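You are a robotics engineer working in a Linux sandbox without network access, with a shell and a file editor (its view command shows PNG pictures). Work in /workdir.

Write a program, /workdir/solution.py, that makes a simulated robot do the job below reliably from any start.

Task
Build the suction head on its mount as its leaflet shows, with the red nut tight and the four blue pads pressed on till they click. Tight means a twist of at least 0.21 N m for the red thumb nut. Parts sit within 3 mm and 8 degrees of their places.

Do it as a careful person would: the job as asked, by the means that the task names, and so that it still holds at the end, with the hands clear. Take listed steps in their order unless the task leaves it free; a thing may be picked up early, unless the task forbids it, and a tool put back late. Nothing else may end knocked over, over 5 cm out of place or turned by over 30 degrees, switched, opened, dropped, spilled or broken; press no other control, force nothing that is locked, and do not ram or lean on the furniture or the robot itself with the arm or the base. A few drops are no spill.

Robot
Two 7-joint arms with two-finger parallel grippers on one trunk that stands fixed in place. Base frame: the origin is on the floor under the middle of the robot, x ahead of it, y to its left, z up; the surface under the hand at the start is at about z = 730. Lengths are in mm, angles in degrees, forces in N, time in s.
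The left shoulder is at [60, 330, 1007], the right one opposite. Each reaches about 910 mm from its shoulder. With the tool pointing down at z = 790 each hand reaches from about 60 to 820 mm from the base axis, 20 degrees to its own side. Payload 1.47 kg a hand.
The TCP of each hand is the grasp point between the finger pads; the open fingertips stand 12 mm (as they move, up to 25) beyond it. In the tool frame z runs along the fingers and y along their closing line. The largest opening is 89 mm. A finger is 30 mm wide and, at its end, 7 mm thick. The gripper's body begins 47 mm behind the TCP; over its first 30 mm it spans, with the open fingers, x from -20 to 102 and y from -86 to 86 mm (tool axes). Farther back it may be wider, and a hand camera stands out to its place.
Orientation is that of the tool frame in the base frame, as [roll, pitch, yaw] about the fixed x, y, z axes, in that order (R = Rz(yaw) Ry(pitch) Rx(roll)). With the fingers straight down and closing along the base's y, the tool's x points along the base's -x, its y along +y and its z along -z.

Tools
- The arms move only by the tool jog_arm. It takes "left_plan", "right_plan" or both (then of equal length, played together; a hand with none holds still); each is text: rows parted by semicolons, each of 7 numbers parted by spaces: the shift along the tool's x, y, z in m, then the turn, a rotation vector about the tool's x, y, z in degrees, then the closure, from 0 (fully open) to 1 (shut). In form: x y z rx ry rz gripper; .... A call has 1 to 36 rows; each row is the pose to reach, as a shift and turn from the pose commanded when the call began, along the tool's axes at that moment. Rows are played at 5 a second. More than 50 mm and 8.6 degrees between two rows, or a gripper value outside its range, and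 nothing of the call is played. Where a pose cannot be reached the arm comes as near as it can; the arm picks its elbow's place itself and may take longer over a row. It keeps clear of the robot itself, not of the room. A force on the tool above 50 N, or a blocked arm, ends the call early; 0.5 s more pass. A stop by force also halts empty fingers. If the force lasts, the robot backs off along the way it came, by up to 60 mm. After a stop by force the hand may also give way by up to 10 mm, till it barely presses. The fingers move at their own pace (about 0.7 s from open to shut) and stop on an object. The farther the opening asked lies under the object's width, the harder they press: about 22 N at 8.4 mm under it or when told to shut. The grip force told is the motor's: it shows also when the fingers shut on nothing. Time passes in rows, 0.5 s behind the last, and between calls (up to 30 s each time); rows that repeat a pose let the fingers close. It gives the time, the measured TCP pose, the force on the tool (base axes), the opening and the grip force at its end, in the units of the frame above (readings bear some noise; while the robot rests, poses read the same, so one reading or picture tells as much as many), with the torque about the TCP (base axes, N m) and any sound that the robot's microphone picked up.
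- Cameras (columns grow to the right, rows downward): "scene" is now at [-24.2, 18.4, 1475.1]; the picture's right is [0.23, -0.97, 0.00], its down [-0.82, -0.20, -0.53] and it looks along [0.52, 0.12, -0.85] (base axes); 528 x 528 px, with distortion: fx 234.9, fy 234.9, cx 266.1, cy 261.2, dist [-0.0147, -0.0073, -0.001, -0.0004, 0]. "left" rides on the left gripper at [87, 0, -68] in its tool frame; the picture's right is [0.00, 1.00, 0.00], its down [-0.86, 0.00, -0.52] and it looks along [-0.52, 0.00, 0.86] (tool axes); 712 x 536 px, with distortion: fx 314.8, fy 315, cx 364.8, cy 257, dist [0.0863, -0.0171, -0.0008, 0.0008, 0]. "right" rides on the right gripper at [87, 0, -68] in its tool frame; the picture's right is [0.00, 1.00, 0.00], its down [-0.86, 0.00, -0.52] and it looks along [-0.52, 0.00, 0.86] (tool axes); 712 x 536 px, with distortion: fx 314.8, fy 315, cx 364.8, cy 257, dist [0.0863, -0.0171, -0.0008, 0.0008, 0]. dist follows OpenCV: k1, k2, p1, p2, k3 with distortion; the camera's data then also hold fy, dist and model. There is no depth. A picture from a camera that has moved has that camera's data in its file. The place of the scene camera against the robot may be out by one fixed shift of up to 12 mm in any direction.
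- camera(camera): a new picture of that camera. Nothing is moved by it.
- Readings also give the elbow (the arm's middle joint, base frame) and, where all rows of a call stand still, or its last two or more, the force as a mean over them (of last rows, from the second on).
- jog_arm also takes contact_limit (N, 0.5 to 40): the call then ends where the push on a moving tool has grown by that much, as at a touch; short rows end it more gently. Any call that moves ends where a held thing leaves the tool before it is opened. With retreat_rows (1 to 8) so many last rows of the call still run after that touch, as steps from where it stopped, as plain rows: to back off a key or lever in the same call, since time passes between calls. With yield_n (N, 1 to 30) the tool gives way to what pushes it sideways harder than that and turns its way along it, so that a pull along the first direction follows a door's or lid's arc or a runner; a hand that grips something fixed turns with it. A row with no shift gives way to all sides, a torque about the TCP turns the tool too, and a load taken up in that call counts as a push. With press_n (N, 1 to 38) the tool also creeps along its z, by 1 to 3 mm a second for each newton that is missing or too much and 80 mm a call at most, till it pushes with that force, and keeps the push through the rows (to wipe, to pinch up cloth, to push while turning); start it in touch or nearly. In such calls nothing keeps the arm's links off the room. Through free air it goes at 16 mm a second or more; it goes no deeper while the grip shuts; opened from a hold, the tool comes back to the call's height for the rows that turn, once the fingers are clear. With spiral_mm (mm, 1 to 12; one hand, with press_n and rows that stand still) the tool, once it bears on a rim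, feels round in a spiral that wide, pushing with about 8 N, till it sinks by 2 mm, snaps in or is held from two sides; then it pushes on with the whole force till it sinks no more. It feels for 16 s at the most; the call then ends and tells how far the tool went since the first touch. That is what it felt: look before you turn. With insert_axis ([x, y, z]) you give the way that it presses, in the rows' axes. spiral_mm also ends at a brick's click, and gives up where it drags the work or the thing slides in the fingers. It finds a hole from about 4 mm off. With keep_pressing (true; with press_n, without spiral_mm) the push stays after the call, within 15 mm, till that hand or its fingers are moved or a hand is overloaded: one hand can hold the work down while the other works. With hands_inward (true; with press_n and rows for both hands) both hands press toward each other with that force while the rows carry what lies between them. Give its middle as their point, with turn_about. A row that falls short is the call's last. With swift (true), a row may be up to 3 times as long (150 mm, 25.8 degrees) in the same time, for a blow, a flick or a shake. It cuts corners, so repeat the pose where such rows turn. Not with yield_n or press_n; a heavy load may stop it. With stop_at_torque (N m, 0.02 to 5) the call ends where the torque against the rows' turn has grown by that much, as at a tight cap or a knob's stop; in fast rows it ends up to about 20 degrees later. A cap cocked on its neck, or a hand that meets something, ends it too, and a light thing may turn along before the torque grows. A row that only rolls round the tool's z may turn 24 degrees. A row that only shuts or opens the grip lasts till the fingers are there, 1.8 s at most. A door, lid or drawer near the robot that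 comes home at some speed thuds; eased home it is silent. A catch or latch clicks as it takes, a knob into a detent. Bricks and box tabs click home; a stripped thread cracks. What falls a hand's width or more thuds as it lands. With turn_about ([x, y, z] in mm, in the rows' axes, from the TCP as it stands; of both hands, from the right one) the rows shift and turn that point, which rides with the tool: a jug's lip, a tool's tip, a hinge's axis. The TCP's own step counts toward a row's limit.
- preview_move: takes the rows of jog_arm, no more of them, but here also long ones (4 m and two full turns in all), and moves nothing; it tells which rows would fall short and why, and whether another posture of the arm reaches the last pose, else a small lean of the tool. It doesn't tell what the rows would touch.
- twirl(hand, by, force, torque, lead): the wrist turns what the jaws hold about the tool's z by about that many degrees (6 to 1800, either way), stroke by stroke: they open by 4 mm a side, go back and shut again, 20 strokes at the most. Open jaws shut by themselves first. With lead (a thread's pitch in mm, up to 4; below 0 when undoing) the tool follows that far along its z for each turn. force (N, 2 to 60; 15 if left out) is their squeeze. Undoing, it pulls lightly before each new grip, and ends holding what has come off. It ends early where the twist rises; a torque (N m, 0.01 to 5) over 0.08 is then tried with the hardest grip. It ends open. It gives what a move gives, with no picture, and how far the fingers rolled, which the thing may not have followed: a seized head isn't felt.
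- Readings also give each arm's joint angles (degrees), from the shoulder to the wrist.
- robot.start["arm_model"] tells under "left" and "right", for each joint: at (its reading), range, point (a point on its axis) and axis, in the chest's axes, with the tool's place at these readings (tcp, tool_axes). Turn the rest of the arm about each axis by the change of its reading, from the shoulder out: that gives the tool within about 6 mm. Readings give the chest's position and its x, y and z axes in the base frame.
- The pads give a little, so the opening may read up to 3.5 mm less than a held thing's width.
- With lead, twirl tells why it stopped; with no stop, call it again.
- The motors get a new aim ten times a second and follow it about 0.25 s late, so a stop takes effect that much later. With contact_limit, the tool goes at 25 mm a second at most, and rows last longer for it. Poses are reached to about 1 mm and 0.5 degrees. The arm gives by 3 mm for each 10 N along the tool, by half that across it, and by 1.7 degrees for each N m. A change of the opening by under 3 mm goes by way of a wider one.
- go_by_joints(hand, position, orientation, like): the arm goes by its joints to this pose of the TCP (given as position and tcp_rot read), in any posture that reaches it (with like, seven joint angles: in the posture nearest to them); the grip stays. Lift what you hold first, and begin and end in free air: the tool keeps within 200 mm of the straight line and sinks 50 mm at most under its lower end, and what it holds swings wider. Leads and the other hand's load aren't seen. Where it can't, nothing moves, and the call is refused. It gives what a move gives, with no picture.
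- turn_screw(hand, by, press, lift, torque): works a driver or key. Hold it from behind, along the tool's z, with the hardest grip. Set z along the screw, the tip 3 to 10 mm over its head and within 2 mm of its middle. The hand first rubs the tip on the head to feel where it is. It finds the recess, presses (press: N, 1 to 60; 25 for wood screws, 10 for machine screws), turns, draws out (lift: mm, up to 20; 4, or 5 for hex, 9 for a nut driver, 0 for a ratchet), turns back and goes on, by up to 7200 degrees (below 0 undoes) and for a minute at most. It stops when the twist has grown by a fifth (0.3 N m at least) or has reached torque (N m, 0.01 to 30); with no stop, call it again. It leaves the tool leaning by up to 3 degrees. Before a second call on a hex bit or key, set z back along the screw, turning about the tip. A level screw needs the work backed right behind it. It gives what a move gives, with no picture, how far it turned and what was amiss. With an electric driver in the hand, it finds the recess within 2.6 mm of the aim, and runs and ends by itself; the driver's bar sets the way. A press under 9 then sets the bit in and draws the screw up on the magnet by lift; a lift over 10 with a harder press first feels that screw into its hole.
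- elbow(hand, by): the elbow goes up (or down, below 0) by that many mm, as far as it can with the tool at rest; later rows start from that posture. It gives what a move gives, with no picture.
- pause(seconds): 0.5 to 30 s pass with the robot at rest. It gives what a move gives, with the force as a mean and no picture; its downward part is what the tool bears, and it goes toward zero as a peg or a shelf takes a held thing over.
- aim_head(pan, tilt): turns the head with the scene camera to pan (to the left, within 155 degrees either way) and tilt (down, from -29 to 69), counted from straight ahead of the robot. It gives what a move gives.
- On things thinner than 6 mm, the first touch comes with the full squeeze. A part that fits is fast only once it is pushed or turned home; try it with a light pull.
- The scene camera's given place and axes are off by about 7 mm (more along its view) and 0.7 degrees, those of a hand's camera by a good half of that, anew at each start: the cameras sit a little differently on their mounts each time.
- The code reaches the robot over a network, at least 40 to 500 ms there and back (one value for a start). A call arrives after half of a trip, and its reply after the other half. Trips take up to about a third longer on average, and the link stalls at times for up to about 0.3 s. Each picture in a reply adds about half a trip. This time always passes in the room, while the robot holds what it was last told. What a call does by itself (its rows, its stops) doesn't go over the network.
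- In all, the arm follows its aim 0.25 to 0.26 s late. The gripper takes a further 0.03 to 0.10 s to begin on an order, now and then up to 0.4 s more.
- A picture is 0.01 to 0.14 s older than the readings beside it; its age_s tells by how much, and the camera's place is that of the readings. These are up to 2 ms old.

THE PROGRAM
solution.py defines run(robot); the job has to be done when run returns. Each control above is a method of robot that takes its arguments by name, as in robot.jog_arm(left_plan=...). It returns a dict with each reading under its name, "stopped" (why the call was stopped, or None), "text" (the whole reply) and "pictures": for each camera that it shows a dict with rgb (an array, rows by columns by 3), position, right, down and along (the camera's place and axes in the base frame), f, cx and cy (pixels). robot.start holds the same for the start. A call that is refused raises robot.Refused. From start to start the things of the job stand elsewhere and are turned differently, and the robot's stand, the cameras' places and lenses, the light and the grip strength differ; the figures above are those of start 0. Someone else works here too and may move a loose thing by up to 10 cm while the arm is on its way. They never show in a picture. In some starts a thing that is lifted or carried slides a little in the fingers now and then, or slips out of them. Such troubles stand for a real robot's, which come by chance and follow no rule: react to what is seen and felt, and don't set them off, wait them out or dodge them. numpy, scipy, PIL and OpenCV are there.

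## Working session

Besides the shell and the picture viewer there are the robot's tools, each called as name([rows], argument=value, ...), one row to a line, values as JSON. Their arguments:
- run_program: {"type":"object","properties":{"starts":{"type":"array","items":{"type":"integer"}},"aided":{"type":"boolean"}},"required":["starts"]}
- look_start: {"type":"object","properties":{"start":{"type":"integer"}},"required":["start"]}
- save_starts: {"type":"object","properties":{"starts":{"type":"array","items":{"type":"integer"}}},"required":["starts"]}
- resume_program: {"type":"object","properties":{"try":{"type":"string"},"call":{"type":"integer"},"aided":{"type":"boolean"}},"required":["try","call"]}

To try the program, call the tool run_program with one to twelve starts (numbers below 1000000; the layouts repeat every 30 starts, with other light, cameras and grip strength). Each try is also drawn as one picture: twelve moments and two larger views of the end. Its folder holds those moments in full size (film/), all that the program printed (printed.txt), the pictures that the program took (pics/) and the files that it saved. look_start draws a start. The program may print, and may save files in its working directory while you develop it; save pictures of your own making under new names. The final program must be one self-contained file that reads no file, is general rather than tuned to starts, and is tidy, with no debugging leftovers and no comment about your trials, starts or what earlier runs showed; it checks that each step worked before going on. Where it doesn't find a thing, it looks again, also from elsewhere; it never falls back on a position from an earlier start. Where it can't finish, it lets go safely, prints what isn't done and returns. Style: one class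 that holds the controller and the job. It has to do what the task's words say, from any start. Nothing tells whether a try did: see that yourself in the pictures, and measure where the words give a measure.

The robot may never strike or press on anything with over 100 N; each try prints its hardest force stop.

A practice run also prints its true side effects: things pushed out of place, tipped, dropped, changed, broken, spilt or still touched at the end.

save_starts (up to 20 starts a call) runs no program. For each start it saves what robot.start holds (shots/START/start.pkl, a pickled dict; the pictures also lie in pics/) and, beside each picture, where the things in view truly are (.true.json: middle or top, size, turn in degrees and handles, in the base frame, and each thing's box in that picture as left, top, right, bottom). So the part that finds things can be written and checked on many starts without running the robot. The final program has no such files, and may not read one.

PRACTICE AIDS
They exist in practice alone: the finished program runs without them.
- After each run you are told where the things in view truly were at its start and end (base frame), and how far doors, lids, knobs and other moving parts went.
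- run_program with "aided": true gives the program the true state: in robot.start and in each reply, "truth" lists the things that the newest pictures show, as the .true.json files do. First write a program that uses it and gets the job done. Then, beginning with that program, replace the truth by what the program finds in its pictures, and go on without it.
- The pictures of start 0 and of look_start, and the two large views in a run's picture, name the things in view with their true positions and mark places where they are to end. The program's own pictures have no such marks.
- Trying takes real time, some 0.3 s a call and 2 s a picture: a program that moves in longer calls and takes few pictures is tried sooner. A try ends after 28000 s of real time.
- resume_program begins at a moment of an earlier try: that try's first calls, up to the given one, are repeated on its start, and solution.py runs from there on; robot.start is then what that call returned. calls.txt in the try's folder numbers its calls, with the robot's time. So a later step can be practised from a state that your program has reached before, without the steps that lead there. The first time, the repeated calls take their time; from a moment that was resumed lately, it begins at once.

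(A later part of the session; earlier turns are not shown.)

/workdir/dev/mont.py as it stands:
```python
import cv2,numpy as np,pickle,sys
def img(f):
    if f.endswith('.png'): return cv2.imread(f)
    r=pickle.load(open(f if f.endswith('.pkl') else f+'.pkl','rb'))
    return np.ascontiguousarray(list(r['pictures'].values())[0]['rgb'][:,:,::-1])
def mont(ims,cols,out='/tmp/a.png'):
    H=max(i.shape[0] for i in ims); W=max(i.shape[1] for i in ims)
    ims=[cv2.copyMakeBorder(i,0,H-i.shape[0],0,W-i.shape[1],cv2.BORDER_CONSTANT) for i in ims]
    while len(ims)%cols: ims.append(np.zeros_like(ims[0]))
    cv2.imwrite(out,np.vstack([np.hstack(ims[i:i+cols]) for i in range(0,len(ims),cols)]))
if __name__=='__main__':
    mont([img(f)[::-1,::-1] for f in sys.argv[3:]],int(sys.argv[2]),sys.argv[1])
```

View /tmp/a.png

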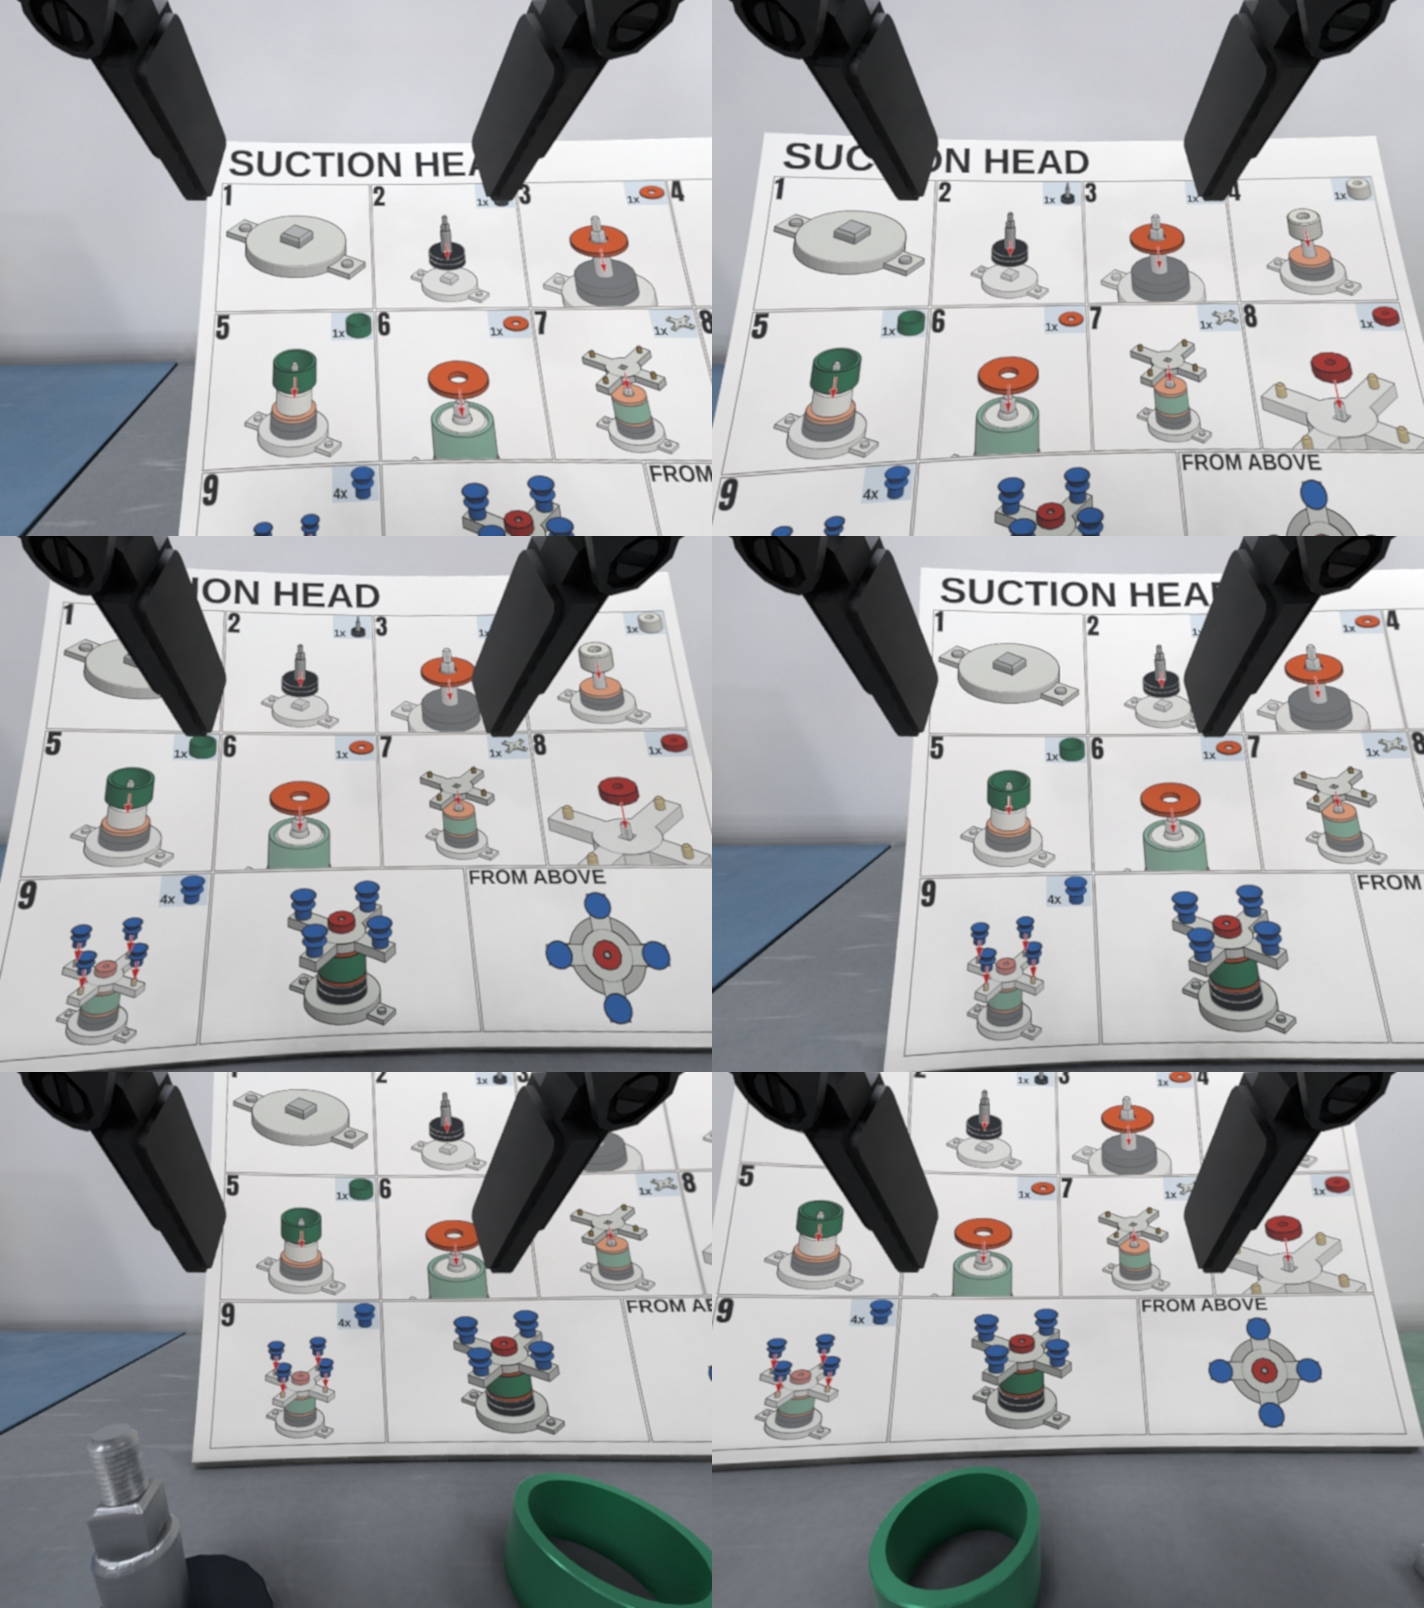

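View /tmp/b.png

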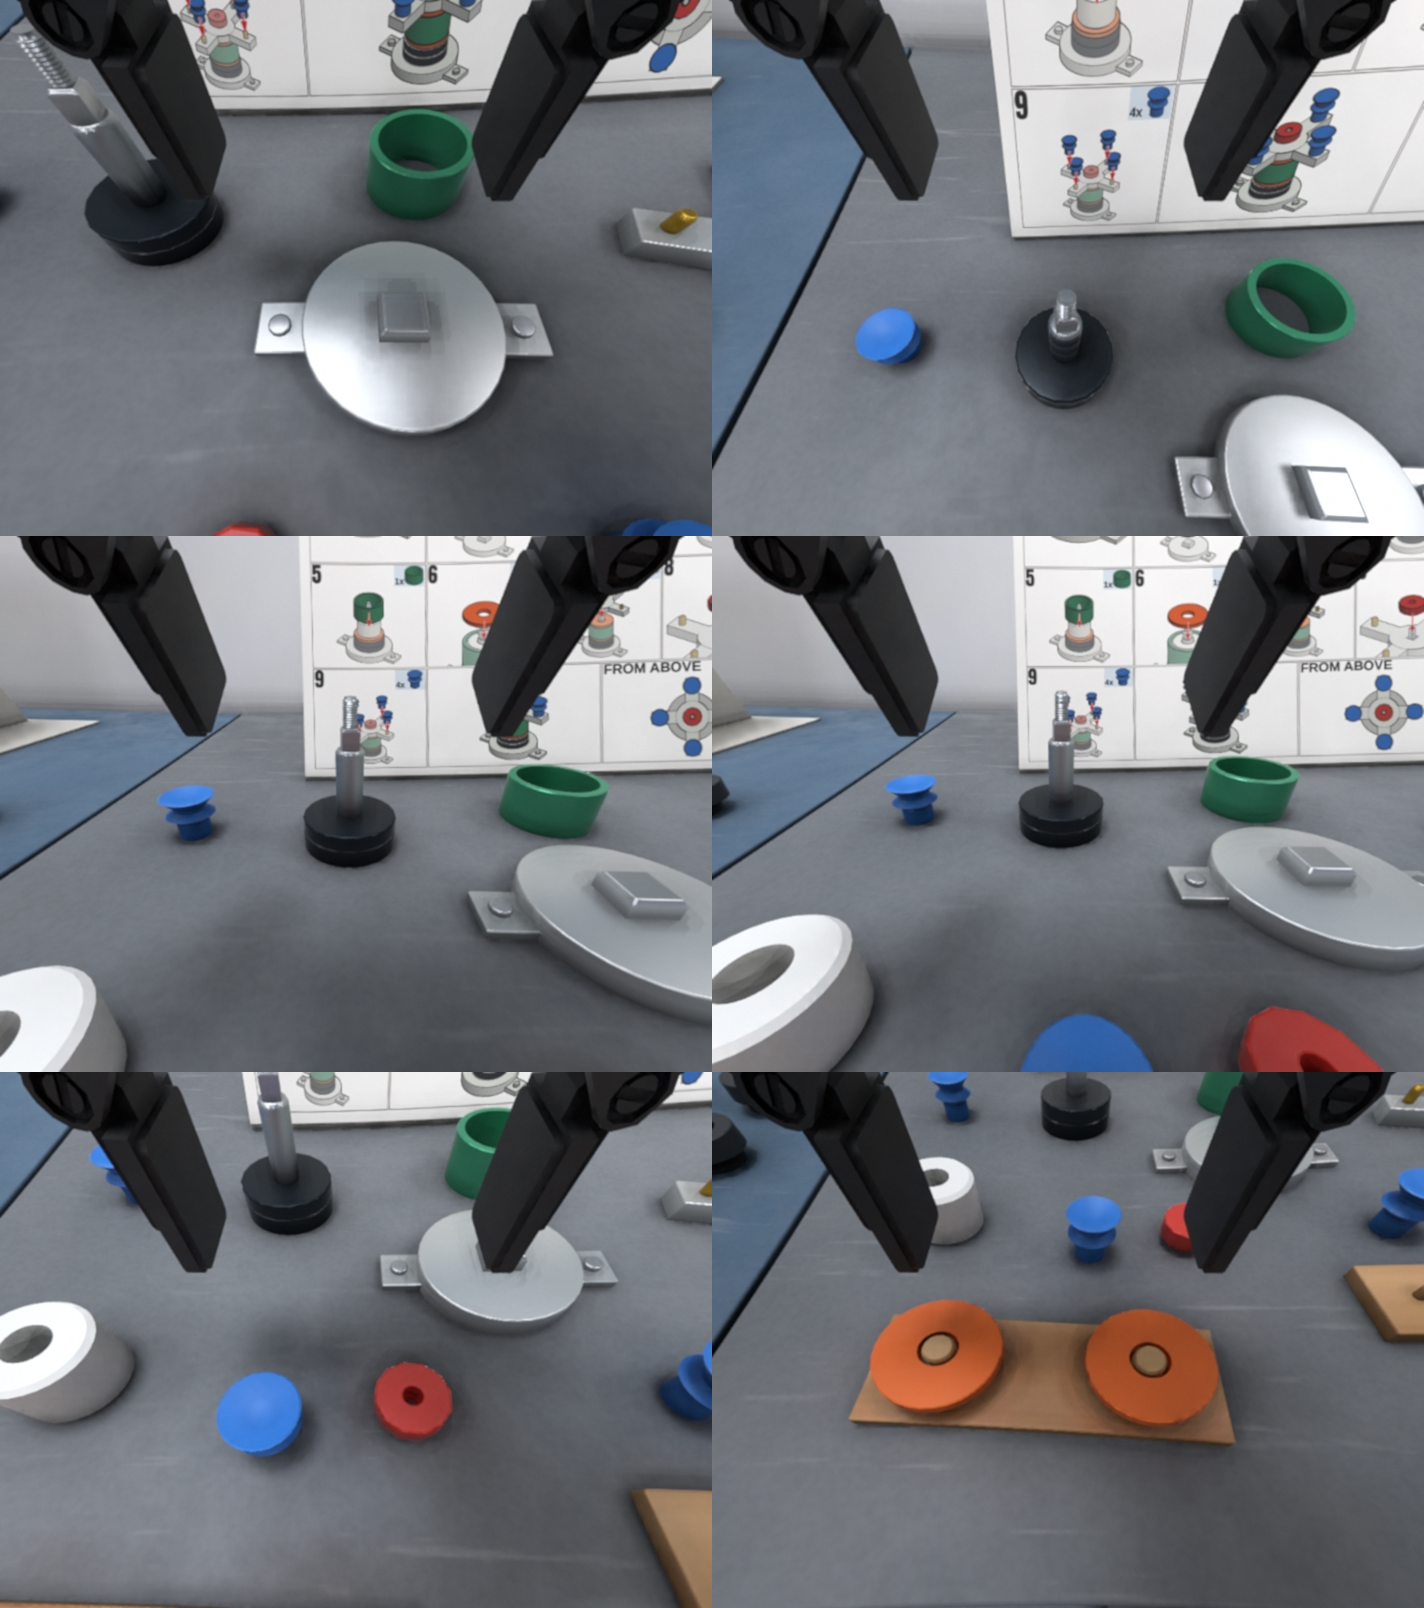

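```bash
cd /workdir; cat > dev/base.py <<'E'
import numpy as np, cv2, pickle
from scipy.spatial.transform import Rotation as Rot
SH={'left':np.array([60,330.]),'right':np.array([60,-330.])}
def rz(a): return Rot.from_euler('z',a,degrees=True).as_matrix()
def ry(a): return Rot.from_euler('y',a,degrees=True).as_matrix()
def wrap(a,p=360): return (a+p/2)%p-p/2
def tool(yaw,tilt): return rz(yaw)@ry(-tilt)@np.diag([1.,-1,-1])
def azi(h,p): return np.degrees(np.arctan2(p[1]-SH[h][1],p[0]-SH[h][0]))
class B:
    def __init__(s, robot):
        s.r=robot; s.last=robot.start; s.n=0
        s.cmd={}; s.grip={'left':0.,'right':0.}
        for h in SH: s.sync(h); s.grip[h]=0. if s.last[h+'_grip_width']>85 else 1.
    def sync(s,h):
        p,R=s.meas(h)
        yaw=np.degrees(np.arctan2(R[0,1],-R[1,1])); tilt=np.degrees(np.arctan2(R[2,0],-R[2,2]))
        j=s.last[h+'_joint angles'][6]*(1 if h=='left' else -1)
        yaw=azi(h,p)+j+wrap(yaw-azi(h,p)-j)
        s.cmd[h]=(p,yaw,tilt,R)
    def meas(s,h):
        return np.array(s.last[h+'_position'],float), Rot.from_euler('xyz',s.last[h+'_tcp_rot'],degrees=True).as_matrix()
    def show(s,h,tag='',full=False):
        L=s.last
        print(h[0],tag,'at',L[h+'_position'],L[h+'_tcp_rot'],'F',L[h+'_contact_force'],'T',L[h+'_wrist_torque'],'w',L[h+'_grip_width'],L[h+'_grasp_force'],'j7',L[h+'_joint angles'][6],'t',L['t'])
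        x=[l for l in L['text'].split('\n') if not l.startswith(('left_','right_','chest','head','t:')) and 'joints allow' not in l]
        if x: print('     ',x)
    def go(s,h,p=None,yaw=None,tilt=None,g=None,step=45,turn=8,hold=0,d=None,quiet=False,**kw):
        p0,y0,t0,R0=s.cmd[h]
        p=p0.copy() if p is None else np.array(p,float)
        if d is not None: p=p+d
        yaw=y0 if yaw is None else azi(h,p)+wrap(yaw-azi(h,p))
        tilt=t0 if tilt is None else tilt
        if g is None: g=s.grip[h]
        s.grip[h]=g
        n=max(1,int(np.ceil(max(np.linalg.norm(p-p0)/step,np.hypot(yaw-y0,tilt-t0)/turn))))
        way=[(p0+(p-p0)*k,tool(y0+(yaw-y0)*k,t0+(tilt-t0)*k)) for k in list(np.arange(1,n+1)/n)+[1]*hold]
        while way:
            part,way=way[:36],way[36:]
            rows=[list(R0.T@(q-p0)/1000)+list(np.degrees(Rot.from_matrix(R0.T@Q).as_rotvec()))+[g] for q,Q in part]
            s.last=s.r.jog_arm(**{h+'_plan':'; '.join(' '.join(f'{v:.5f}' for v in r) for r in rows)},**kw)
            p0,R0=part[-1]
        s.cmd[h]=(p,yaw,tilt,R0)
        if not quiet: s.show(h,f'to {np.round(p,1)} {yaw:.1f} {tilt:.0f}')
        if s.last['stopped'] or 'press_n' in kw or 'out of reach' in s.last['text']: s.sync(h)
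        return s.last
    def snap(s,c,name):
        r=s.r.camera(camera=c); r['last']={k:v for k,v in s.last.items() if k!='pictures'}
        pickle.dump(r,open(f'{name}.pkl','wb'))
        return r
    def look(s,h,target,dist,yaw,tilt,name):
        R=tool(yaw,tilt)
        c=np.array(target)-R@np.array([-0.45,0,0.893])*dist
        s.go(h,c-R@np.array([87,0,-68.]),yaw,tilt,hold=2)
        return s.snap(h,name)
E
cat dev/base.py > solution.py; cat >> solution.py <<'E'
def run(robot):
    b=B(robot)
    b.go('right',[300,-400,1030])
    m=np.array([495,140,740.])
    for h in ('left','right'):
        a=azi(h,m); i=0
        for w,t,d in [(130,0,260),(90,20,220),(45,0,240),(0,25,260),(0,25,180),(-45,0,200),(-90,25,240),(-130,-15,260)]:
            b.look(h,m,d,a+w,t,f'{h}{i}'); i+=1
        if h=='left':
            b.go(h,d=[0,0,50]); b.go(h,[300,450,1030],0,0)
    h='right'
    x=[531,-53,740]
    for i,(yaw,t,d) in enumerate([(-60,10,200),(0,25,180),(90,0,170),(120,-10,170)]):
        b.look(h,x,d,yaw,t,f'x{i}')
    b.go(h,d=[0,0,100])
    for i,g in enumerate([0.4,0.7,1.0]):
        b.go(h,g=g); b.snap(h,f'g{i}')
    b.snap('scene','scene')
E
```

```text
(no output)
```

run_program(starts=[0], aided=true)

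```text
start 0: the program ran to its end; ended at 64 s after 51 calls; force stops 0; side effects: none; picture: runs/006_start0/film.png
truly, at the start (base frame, mm): black coupling middle [557.0, 247.0, 773.0], turned -83.0 degrees; orange seal middle [322.0, 311.0, 748.0], turned -94.0 degrees; orange seal middle [317.0, 221.0, 748.0], turned -94.0 degrees; white filter middle [430.0, 331.0, 745.0], turned 166.0 degrees; green filter sleeve middle [587.0, 113.0, 745.0], turned -97.0 degrees; silver cross middle [531.0, -53.0, 741.0], turned 167.0 degrees; red thumb nut middle [414.0, 182.0, 737.0], turned 38.0 degrees; blue suction pad middle [565.0, 345.0, 743.0], turned 147.0 degrees; blue suction pad middle [419.0, 63.0, 743.0], turned -109.0 degrees; blue suction pad middle [403.0, 241.0, 743.0], turned -126.0 degrees; blue suction pad middle [276.0, 42.0, 743.0], turned 165.0 degrees; black holder ring middle [488.0, 497.0, 740.0], turned 90.0 degrees; black thumb nut middle [410.0, 502.0, 737.0], turned 90.0 degrees; black holder ring middle [570.0, 497.0, 740.0], turned 90.0 degrees; black holder ring middle [488.0, 577.0, 740.0], turned 90.0 degrees; dock sign middle [335.0, 540.0, 757.0], turned -90.0 degrees
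truly, at the end (base frame, mm): black coupling middle [557.0, 247.0, 773.0], turned -83.0 degrees; orange seal middle [322.0, 311.0, 748.0], turned -94.0 degrees; orange seal middle [317.0, 221.0, 748.0], turned -94.0 degrees; white filter middle [430.0, 331.0, 745.0], turned 166.0 degrees; green filter sleeve middle [587.0, 113.0, 745.0], turned -97.0 degrees; silver cross middle [531.0, -53.0, 741.0], turned 167.0 degrees; red thumb nut middle [414.0, 182.0, 737.0], turned 38.0 degrees; blue suction pad middle [565.0, 345.0, 743.0], turned 147.0 degrees; blue suction pad middle [419.0, 63.0, 743.0], turned -109.0 degrees; blue suction pad middle [403.0, 241.0, 743.0], turned -126.0 degrees; blue suction pad middle [276.0, 42.0, 743.0], turned 165.0 degrees; pad board middle [360.0, -7.0, 737.0], turned -90.0 degrees; suction head leaflet middle [755.0, 80.0, 863.0], turned -87.0 degrees; dock sign middle [335.0, 540.0, 757.0], turned -90.0 degrees; sign foot middle [335.0, 540.0, 739.0], turned -90.0 degrees; slide table middle [540.0, -297.0, 748.0], turned -93.0 degrees
0. 1030.] 0.0 0 at [300.1, 450.1, 1030.7] [-179.9, -0.2, 0.0] F [0.5, -0.8, 0.0] T [0.03, 0.02, -0.03] w 88.9 0.1 j7 -50.0 t 28.7
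r to [465.  141.5 904.2] 177.2 0 at [462.7, 139.5, 905.4] [-179.9, 0.1, 177.5] F [0.2, 0.1, 0.3] T [0.01, 0.03, 0.01] w 88.7 0.0 j7 -131.4 t 32.2
r to [519.  117.8 864.8] 137.2 20 at [519.1, 117.8, 865.6] [179.9, -20.0, 137.4] F [0.1, -0.2, 0.7] T [0.04, 0.0, 0.01] w 88.7 0.1 j7 -112.1 t 34.6
r to [494.2 161.  886.3] 92.2 0 at [494.1, 161.5, 886.1] [-180.0, -0.3, 92.3] F [-0.8, -0.6, -0.1] T [0.01, 0.0, 0.01] w 88.7 0.1 j7 -52.7 t 37.1
r to [466.3 109.  901.5] 47.2 25 at [466.7, 108.8, 901.8] [179.9, -24.9, 47.3] F [0.7, -0.9, -0.1] T [-0.02, -0.01, 0.01] w 88.7 0.0 j7 -17.2 t 39.6
r to [464.7 107.2 821.5] 47.2 25 at [463.8, 106.3, 821.8] [179.9, -24.8, 47.3] F [-0.2, 0.6, 0.7] T [-0.01, -0.04, 0.03] w 88.7 0.0 j7 -28.7 t 41.1
r to [498.  140.1 850.6] 2.2 0 at [498.1, 139.2, 850.5] [-179.9, -0.1, 2.3] F [-0.3, 0.6, 0.0] T [-0.01, 0.01, -0.04] w 88.7 0.0 j7 28.1 t 43.6
r to [463.6 169.1 881.5] -42.8 25 at [463.5, 169.0, 881.0] [-179.8, -25.3, -43.0] F [0.0, -0.7, -0.4] T [0.01, 0.04, 0.0] w 88.7 0.1 j7 86.7 t 46.2
r to [504.   69.1 890.8] -82.8 -15 at [504.1, 68.8, 890.5] [180.0, 14.9, -82.8] F [-0.3, -0.4, -0.8] T [-0.01, -0.01, 0.02] w 88.7 0.1 j7 90.4 t 48.9
r to [522.9 -38.9 849.4] -60.0 10 at [521.7, -38.5, 849.6] [179.9, -10.0, -60.2] F [0.5, -1.2, -0.4] T [0.0, -0.01, -0.02] w 88.7 0.0 j7 73.5 t 51.0
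r to [486.4 -53.  821.5] 0.0 25 at [485.8, -53.7, 821.1] [-179.7, -24.9, -0.2] F [-0.2, -0.1, -0.3] T [-0.01, 0.01, 0.01] w 88.7 0.1 j7 25.5 t 53.7
r to [531.  -63.5 823.8] 90.0 0 at [531.0, -63.0, 823.9] [-179.9, -0.2, 90.0] F [0.2, -0.4, 0.1] T [0.01, -0.01, 0.0] w 88.7 0.0 j7 -70.1 t 57.3
r to [528.9 -49.4 824.4] 120.0 -10 at [528.9, -48.4, 824.1] [-179.9, 9.9, 120.1] F [-0.1, 0.2, -0.1] T [-0.03, -0.01, -0.02] w 88.7 0.1 j7 -86.3 t 59.2
r to [528.9 -49.4 924.4] 120.0 -10 at [529.2, -49.5, 923.8] [180.0, 9.8, 120.1] F [-0.2, -0.5, -0.5] T [-0.02, -0.01, -0.02] w 88.7 0.1 j7 -85.7 t 60.5
r to [528.9 -49.4 924.4] 120.0 -10 at [529.5, -49.3, 924.0] [180.0, 9.8, 120.1] F [-0.2, -0.2, -0.5] T [0.06, -0.03, 0.02] w 52.9 0.1 j7 -85.7 t 61.7
r to [528.9 -49.4 924.4] 120.0 -10 at [529.5, -49.3, 924.0] [180.0, 9.8, 120.1] F [0.4, -0.1, 0.4] T [0.01, 0.02, 0.02] w 26.7 0.0 j7 -85.7 t 62.8
r to [528.9 -49.4 924.4] 120.0 -10 at [529.5, -49.3, 924.0] [180.0, 9.8, 120.1] F [0.1, 0.1, 0.5] T [-0.02, 0.04, -0.02] w 0.0 18.2 j7 -85.7 t 63.9
```

```bash
cd /workdir; python3 - <<'E'
import pickle,numpy as np
from scipy.spatial.transform import Rotation as Rot
for s in range(0,30,2):
    st=pickle.load(open(f'shots/{s}/start.pkl','rb'))
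    o=''
    for h in ('left','right'):
        p=st['pictures'][h]; R=Rot.from_euler('xyz',st[h+'_tcp_rot'],degrees=True).as_matrix()
        o+=f"{np.round(R.T@(p['position']-st[h+'_position']),1)} {np.round(R.T@p['along'],3)} f{p['f']} c{p['cx']},{p['cy']} {p['rgb'].shape[:2]} k{p['dist'][:2]} w{st[h+'_grip_width']} | "
    print(s,o, st['pictures']['scene']['f'], st['pictures']['scene']['model'],p['model'])
E
```

```text
0 [ 86.4  -1.  -67.6] [-0.518  0.     0.856] f314.8 c364.8,257.0 (536, 712) k[ 0.0863 -0.0171] w88.9 | [ 87.    0.  -66.9] [-0.518  0.001  0.856] f314.8 c364.8,257.0 (536, 712) k[ 0.0863 -0.0171] w88.7 |  234.9 radial radial
2 [ 85.6  -0.4 -67.5] [-0.517  0.002  0.856] f314.8 c364.8,257.0 (536, 712) k[ 0.0863 -0.0171] w88.9 | [ 87.1   0.  -67.1] [-0.517  0.002  0.856] f314.8 c364.8,257.0 (536, 712) k[ 0.0863 -0.0171] w88.6 |  240.1 radial radial
4 [ 85.9  -0.5 -67.5] [-0.517 -0.001  0.856] f314.8 c364.8,257.0 (536, 712) k[ 0.0863 -0.0171] w89.2 | [ 87.2   0.4 -66.9] [-0.517  0.     0.856] f314.8 c364.8,257.0 (536, 712) k[ 0.0863 -0.0171] w88.9 |  245.9 radial radial
6 [ 86.4   0.2 -67.4] [-0.518  0.     0.856] f314.8 c364.8,257.0 (536, 712) k[ 0.0863 -0.0171] w88.7 | [ 86.6  -0.2 -67.1] [-0.518 -0.     0.856] f314.8 c364.8,257.0 (536, 712) k[ 0.0863 -0.0171] w88.7 |  291.6 radial radial
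8 [ 86.2  -0.5 -67.5] [-0.516  0.001  0.856] f314.8 c364.8,257.0 (536, 712) k[ 0.0863 -0.0171] w88.9 | [ 86.7   0.6 -67.2] [-0.517  0.001  0.856] f314.8 c364.8,257.0 (536, 712) k[ 0.0863 -0.0171] w88.7 |  237.6 radial radial
10 [ 86.1   0.1 -67.6] [-0.517 -0.     0.856] f314.8 c364.8,257.0 (536, 712) k[ 0.0863 -0.0171] w88.7 | [ 87.   -0.1 -67.3] [-0.517 -0.     0.856] f314.8 c364.8,257.0 (536, 712) k[ 0.0863 -0.0171] w88.9 |  244.6 radial radial
12 [ 86.7  -0.8 -67.6] [-0.518  0.001  0.856] f314.8 c364.8,257.0 (536, 712) k[ 0.0863 -0.0171] w88.6 | [ 87.1   0.2 -67.1] [-0.518  0.001  0.855] f314.8 c364.8,257.0 (536, 712) k[ 0.0863 -0.0171] w88.9 |  256.2 radial radial
14 [ 87.   -0.4 -67.7] [-0.517 -0.     0.856] f314.8 c364.8,257.0 (536, 712) k[ 0.0863 -0.0171] w88.9 | [ 86.4   0.5 -66.8] [-0.517  0.     0.856] f314.8 c364.8,257.0 (536, 712) k[ 0.0863 -0.0171] w88.9 |  240.4 radial radial
16 [ 87.   -0.7 -67.6] [-0.517 -0.002  0.856] f314.8 c364.8,257.0 (536, 712) k[ 0.0863 -0.0171] w88.7 | [ 86.6   0.5 -66.9] [-0.517 -0.002  0.856] f314.8 c364.8,257.0 (536, 712) k[ 0.0863 -0.0171] w88.7 |  255.7 radial radial
18 [ 87.3  -0.5 -67.3] [-0.518 -0.001  0.855] f314.8 c364.8,257.0 (536, 712) k[ 0.0863 -0.0171] w88.6 | [ 86.4   0.2 -66.9] [-0.518 -0.001  0.856] f314.8 c364.8,257.0 (536, 712) k[ 0.0863 -0.0171] w88.7 |  270.5 radial radial
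20 [ 87.    0.5 -67.4] [-0.518 -0.001  0.856] f314.8 c364.8,257.0 (536, 712) k[ 0.0863 -0.0171] w88.3 | [ 86.4  -0.2 -67.3] [-0.518 -0.001  0.856] f314.8 c364.8,257.0 (536, 712) k[ 0.0863 -0.0171] w89.0 |  248.0 radial radial
22 [ 86.8   1.  -67.4] [-0.519  0.     0.855] f314.8 c364.8,257.0 (536, 712) k[ 0.0863 -0.0171] w89.1 | [ 86.6  -0.5 -66.9] [-0.519  0.001  0.855] f314.8 c364.8,257.0 (536, 712) k[ 0.0863 -0.0171] w88.8 |  291.6 radial radial
24 [ 86.1   0.4 -67.6] [-0.517  0.     0.856] f314.8 c364.8,257.0 (536, 712) k[ 0.0863 -0.0171] w88.6 | [ 87.2  -0.1 -67.5] [-0.516  0.001  0.856] f314.8 c364.8,257.0 (536, 712) k[ 0.0863 -0.0171] w88.8 |  247.2 radial radial
26 [ 86.5  -0.7 -67.5] [-0.517  0.001  0.856] f314.8 c364.8,257.0 (536, 712) k[ 0.0863 -0.0171] w89.0 | [ 86.5   0.5 -67. ] [-0.517  0.001  0.856] f314.8 c364.8,257.0 (536, 712) k[ 0.0863 -0.0171] w88.8 |  266.4 radial radial
28 [ 85.8   0.3 -67.4] [-0.516  0.     0.856] f314.8 c364.8,257.0 (536, 712) k[ 0.0863 -0.0171] w88.9 | [ 86.8  -0.3 -67.1] [-0.516 -0.001  0.857] f314.8 c364.8,257.0 (536, 712) k[ 0.0863 -0.0171] w88.9 |  277.8 radial radial
```

```bash
cd /workdir/runs/006_start0; python3 - <<'E'
import pickle,numpy as np
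from scipy.spatial.transform import Rotation as Rot
for h,n in [('left',f'left{i}') for i in range(8)]+[('right',f'right{i}') for i in range(8)]+[('right',f'x{i}') for i in range(4)]+[('right',f'g{i}') for i in range(3)]:
    r=pickle.load(open(n+'.pkl','rb')); st=r['last']
    p=r['pictures'][h]; R=Rot.from_euler('xyz',st[h+'_tcp_rot'],degrees=True).as_matrix()
    C=np.array([p['right'],p['down'],p['along']]).T
    print(n,np.round(R.T@(p['position']-st[h+'_position']),1),np.round(Rot.from_matrix(R.T@C).as_euler('xyz',degrees=True),2),p['age_s'],st[h+'_joint angles'])
E
python3 /workdir/dev/mont.py /tmp/a.png 3 left0 left3 left4 right1 right4 right6 x0 x1 x2 x3 g1 g2
```

```text
left0 [ 86.    0.4 -67.6] [-3.115e+01  1.000e-02  9.001e+01] 0.128 [-17.9, 1.6, 38.8, 126.4, -1.3, 52.4, 128.2]
left1 [ 86.4   0.6 -67.5] [-3.109e+01  1.000e-02  8.993e+01] 0.129 [-6.0, 16.3, 44.1, 119.4, -36.2, 59.8, 125.6]
left2 [ 86.5   0.7 -67.5] [-3.108e+01  3.000e-02  9.000e+01] 0.132 [-26.5, 14.0, 50.8, 119.7, -13.8, 51.8, 53.5]
left3 [ 87.1   0.5 -67.5] [-31.09  -0.1   89.94] 0.112 [-9.0, -16.9, 35.9, 152.7, 27.0, 18.0, -19.8]
left4 [ 87.5   0.4 -67.3] [-31.09   0.    90.01] 0.103 [-18.2, 1.0, 39.0, 156.8, -11.8, -2.5, 9.0]
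left5 [ 87.2  -0.1 -67.5] [-3.110e+01 -6.000e-02  8.996e+01] 0.12 [-22.4, 14.9, 47.7, 124.6, -15.3, 46.0, -33.5]
left6 [ 87.   -0.6 -67.7] [-3.120e+01 -8.000e-02  9.002e+01] 0.1 [-48.3, 22.4, 61.1, 119.5, 6.4, 54.6, -105.7]
left7 [ 86.6  -0.8 -67.5] [-3.118e+01 -3.000e-02  8.997e+01] 0.113 [-34.8, -16.0, 69.9, 139.1, 2.8, 39.4, -120.2]
right0 [ 86.7   0.3 -66.9] [-3.119e+01  1.000e-02  8.992e+01] 0.126 [56.9, 32.3, -9.9, 83.1, 5.6, 65.0, -131.4]
right1 [ 86.9  -0.2 -66.8] [-3.120e+01  4.000e-02  8.997e+01] 0.107 [44.9, 42.5, -10.8, 74.2, 28.7, 70.2, -112.1]
right2 [ 87.2  -0.1 -67. ] [-3.117e+01  5.000e-02  9.000e+01] 0.12 [63.7, 43.6, -23.8, 70.7, 17.5, 68.9, -52.7]
right3 [ 86.3  -0.1 -67.1] [-3.112e+01 -2.000e-02  8.996e+01] 0.133 [82.0, 18.4, -35.5, 118.4, 24.1, 23.1, -17.2]
right4 [ 86.4  -0.4 -67.1] [-3.104e+01 -1.000e-02  8.995e+01] 0.116 [74.6, 26.9, -25.3, 119.8, 38.2, 13.3, -28.7]
right5 [ 86.2  -0.6 -66.9] [-3.105e+01 -2.000e-02  8.998e+01] 0.129 [74.1, 47.3, -40.2, 78.0, 31.3, 65.8, 28.1]
right6 [ 85.7  -0.  -67.6] [-3.115e+01 -3.000e-02  8.997e+01] 0.119 [93.5, 58.4, -59.1, 71.4, 22.9, 72.4, 86.7]
right7 [ 86.7   0.1 -67. ] [-3.111e+01 -6.000e-02  8.993e+01] 0.109 [84.2, 37.5, -58.1, 98.8, 51.8, 62.8, 90.4]
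x0 [ 86.1   0.2 -67.1] [-31.12  -0.    89.96] 0.123 [89.0, 42.6, -63.7, 105.6, 33.0, 57.7, 73.5]
x1 [ 85.8  -0.4 -67. ] [-3.107e+01 -7.000e-02  8.997e+01] 0.126 [98.5, 25.6, -58.7, 137.1, 21.7, 11.4, 25.5]
x2 [ 87.   -0.5 -67.2] [-3.110e+01  6.000e-02  8.997e+01] 0.103 [51.1, 25.7, -23.5, 110.2, 14.1, 46.8, -70.1]
x3 [ 86.9  -0.3 -67.1] [-3.113e+01  3.000e-02  8.998e+01] 0.118 [55.1, 27.1, -23.1, 108.4, 0.6, 47.2, -86.3]
g0 [ 87.3  -0.3 -67.1] [-3.118e+01  1.000e-02  9.002e+01] 0.122 [55.3, 18.6, -23.4, 102.4, -2.9, 60.9, -85.7]
g1 [ 87.3  -0.2 -67.1] [-3.118e+01  1.000e-02  9.002e+01] 0.105 [55.3, 18.6, -23.4, 102.4, -2.9, 60.9, -85.7]
g2 [ 87.3  -0.2 -67.1] [-3.118e+01  1.000e-02  9.002e+01] 0.122 [55.3, 18.6, -23.4, 102.4, -2.9, 60.9, -85.7]
```

View /tmp/a.png

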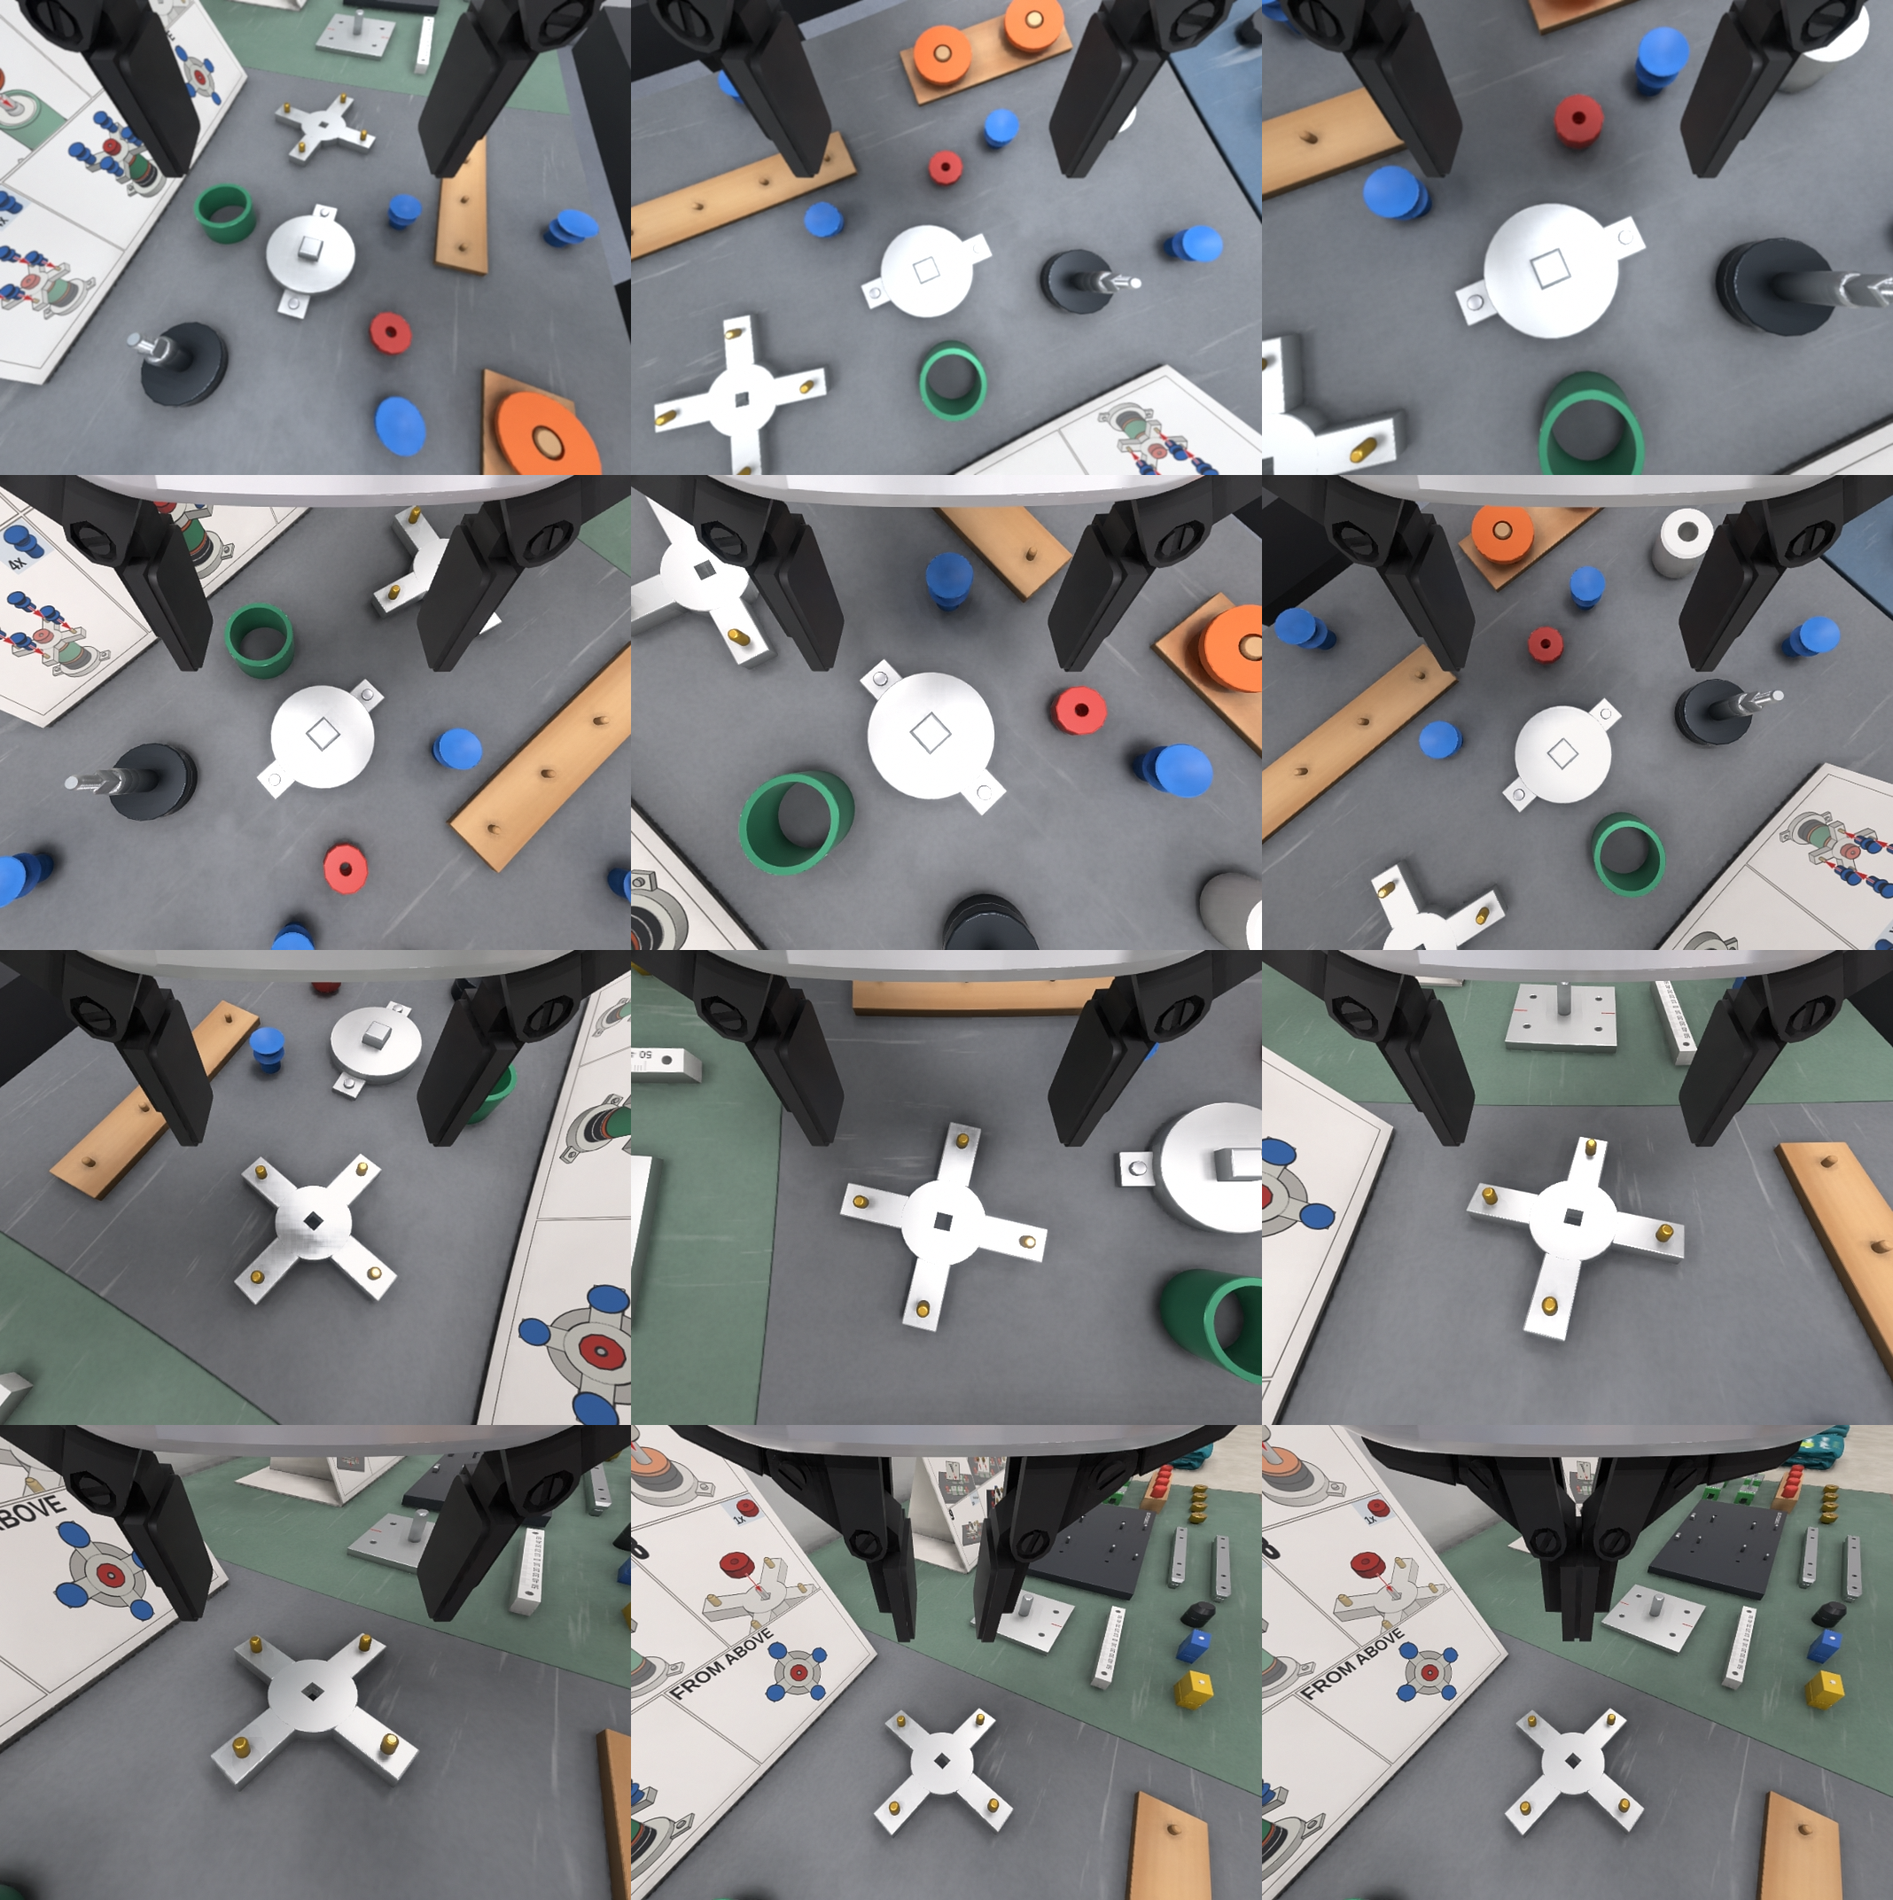

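```bash
cd /workdir/runs/006_start0; python3 - <<'E'
import sys; sys.path.insert(0,'/workdir/dev')
from mont import *
def crop(f,x,y,w,k,flip=True):
    im=img(f)[::-1,::-1]
    return cv2.resize(im[max(0,y-w):y+w,max(0,x-w):x+w],None,fx=k,fy=k,interpolation=cv2.INTER_CUBIC)
d='../005_start0/'
mont([crop(d+'c2',350,240,100,3),crop(d+'c2',190,280,50,6),crop(d+'m1',400,330,150,2),crop(d+'l4',130,436,100,3),crop('x2',350,320,150,2),crop(d+'n0',340,340,150,2)],3)
E
```

```text
(no output)
```

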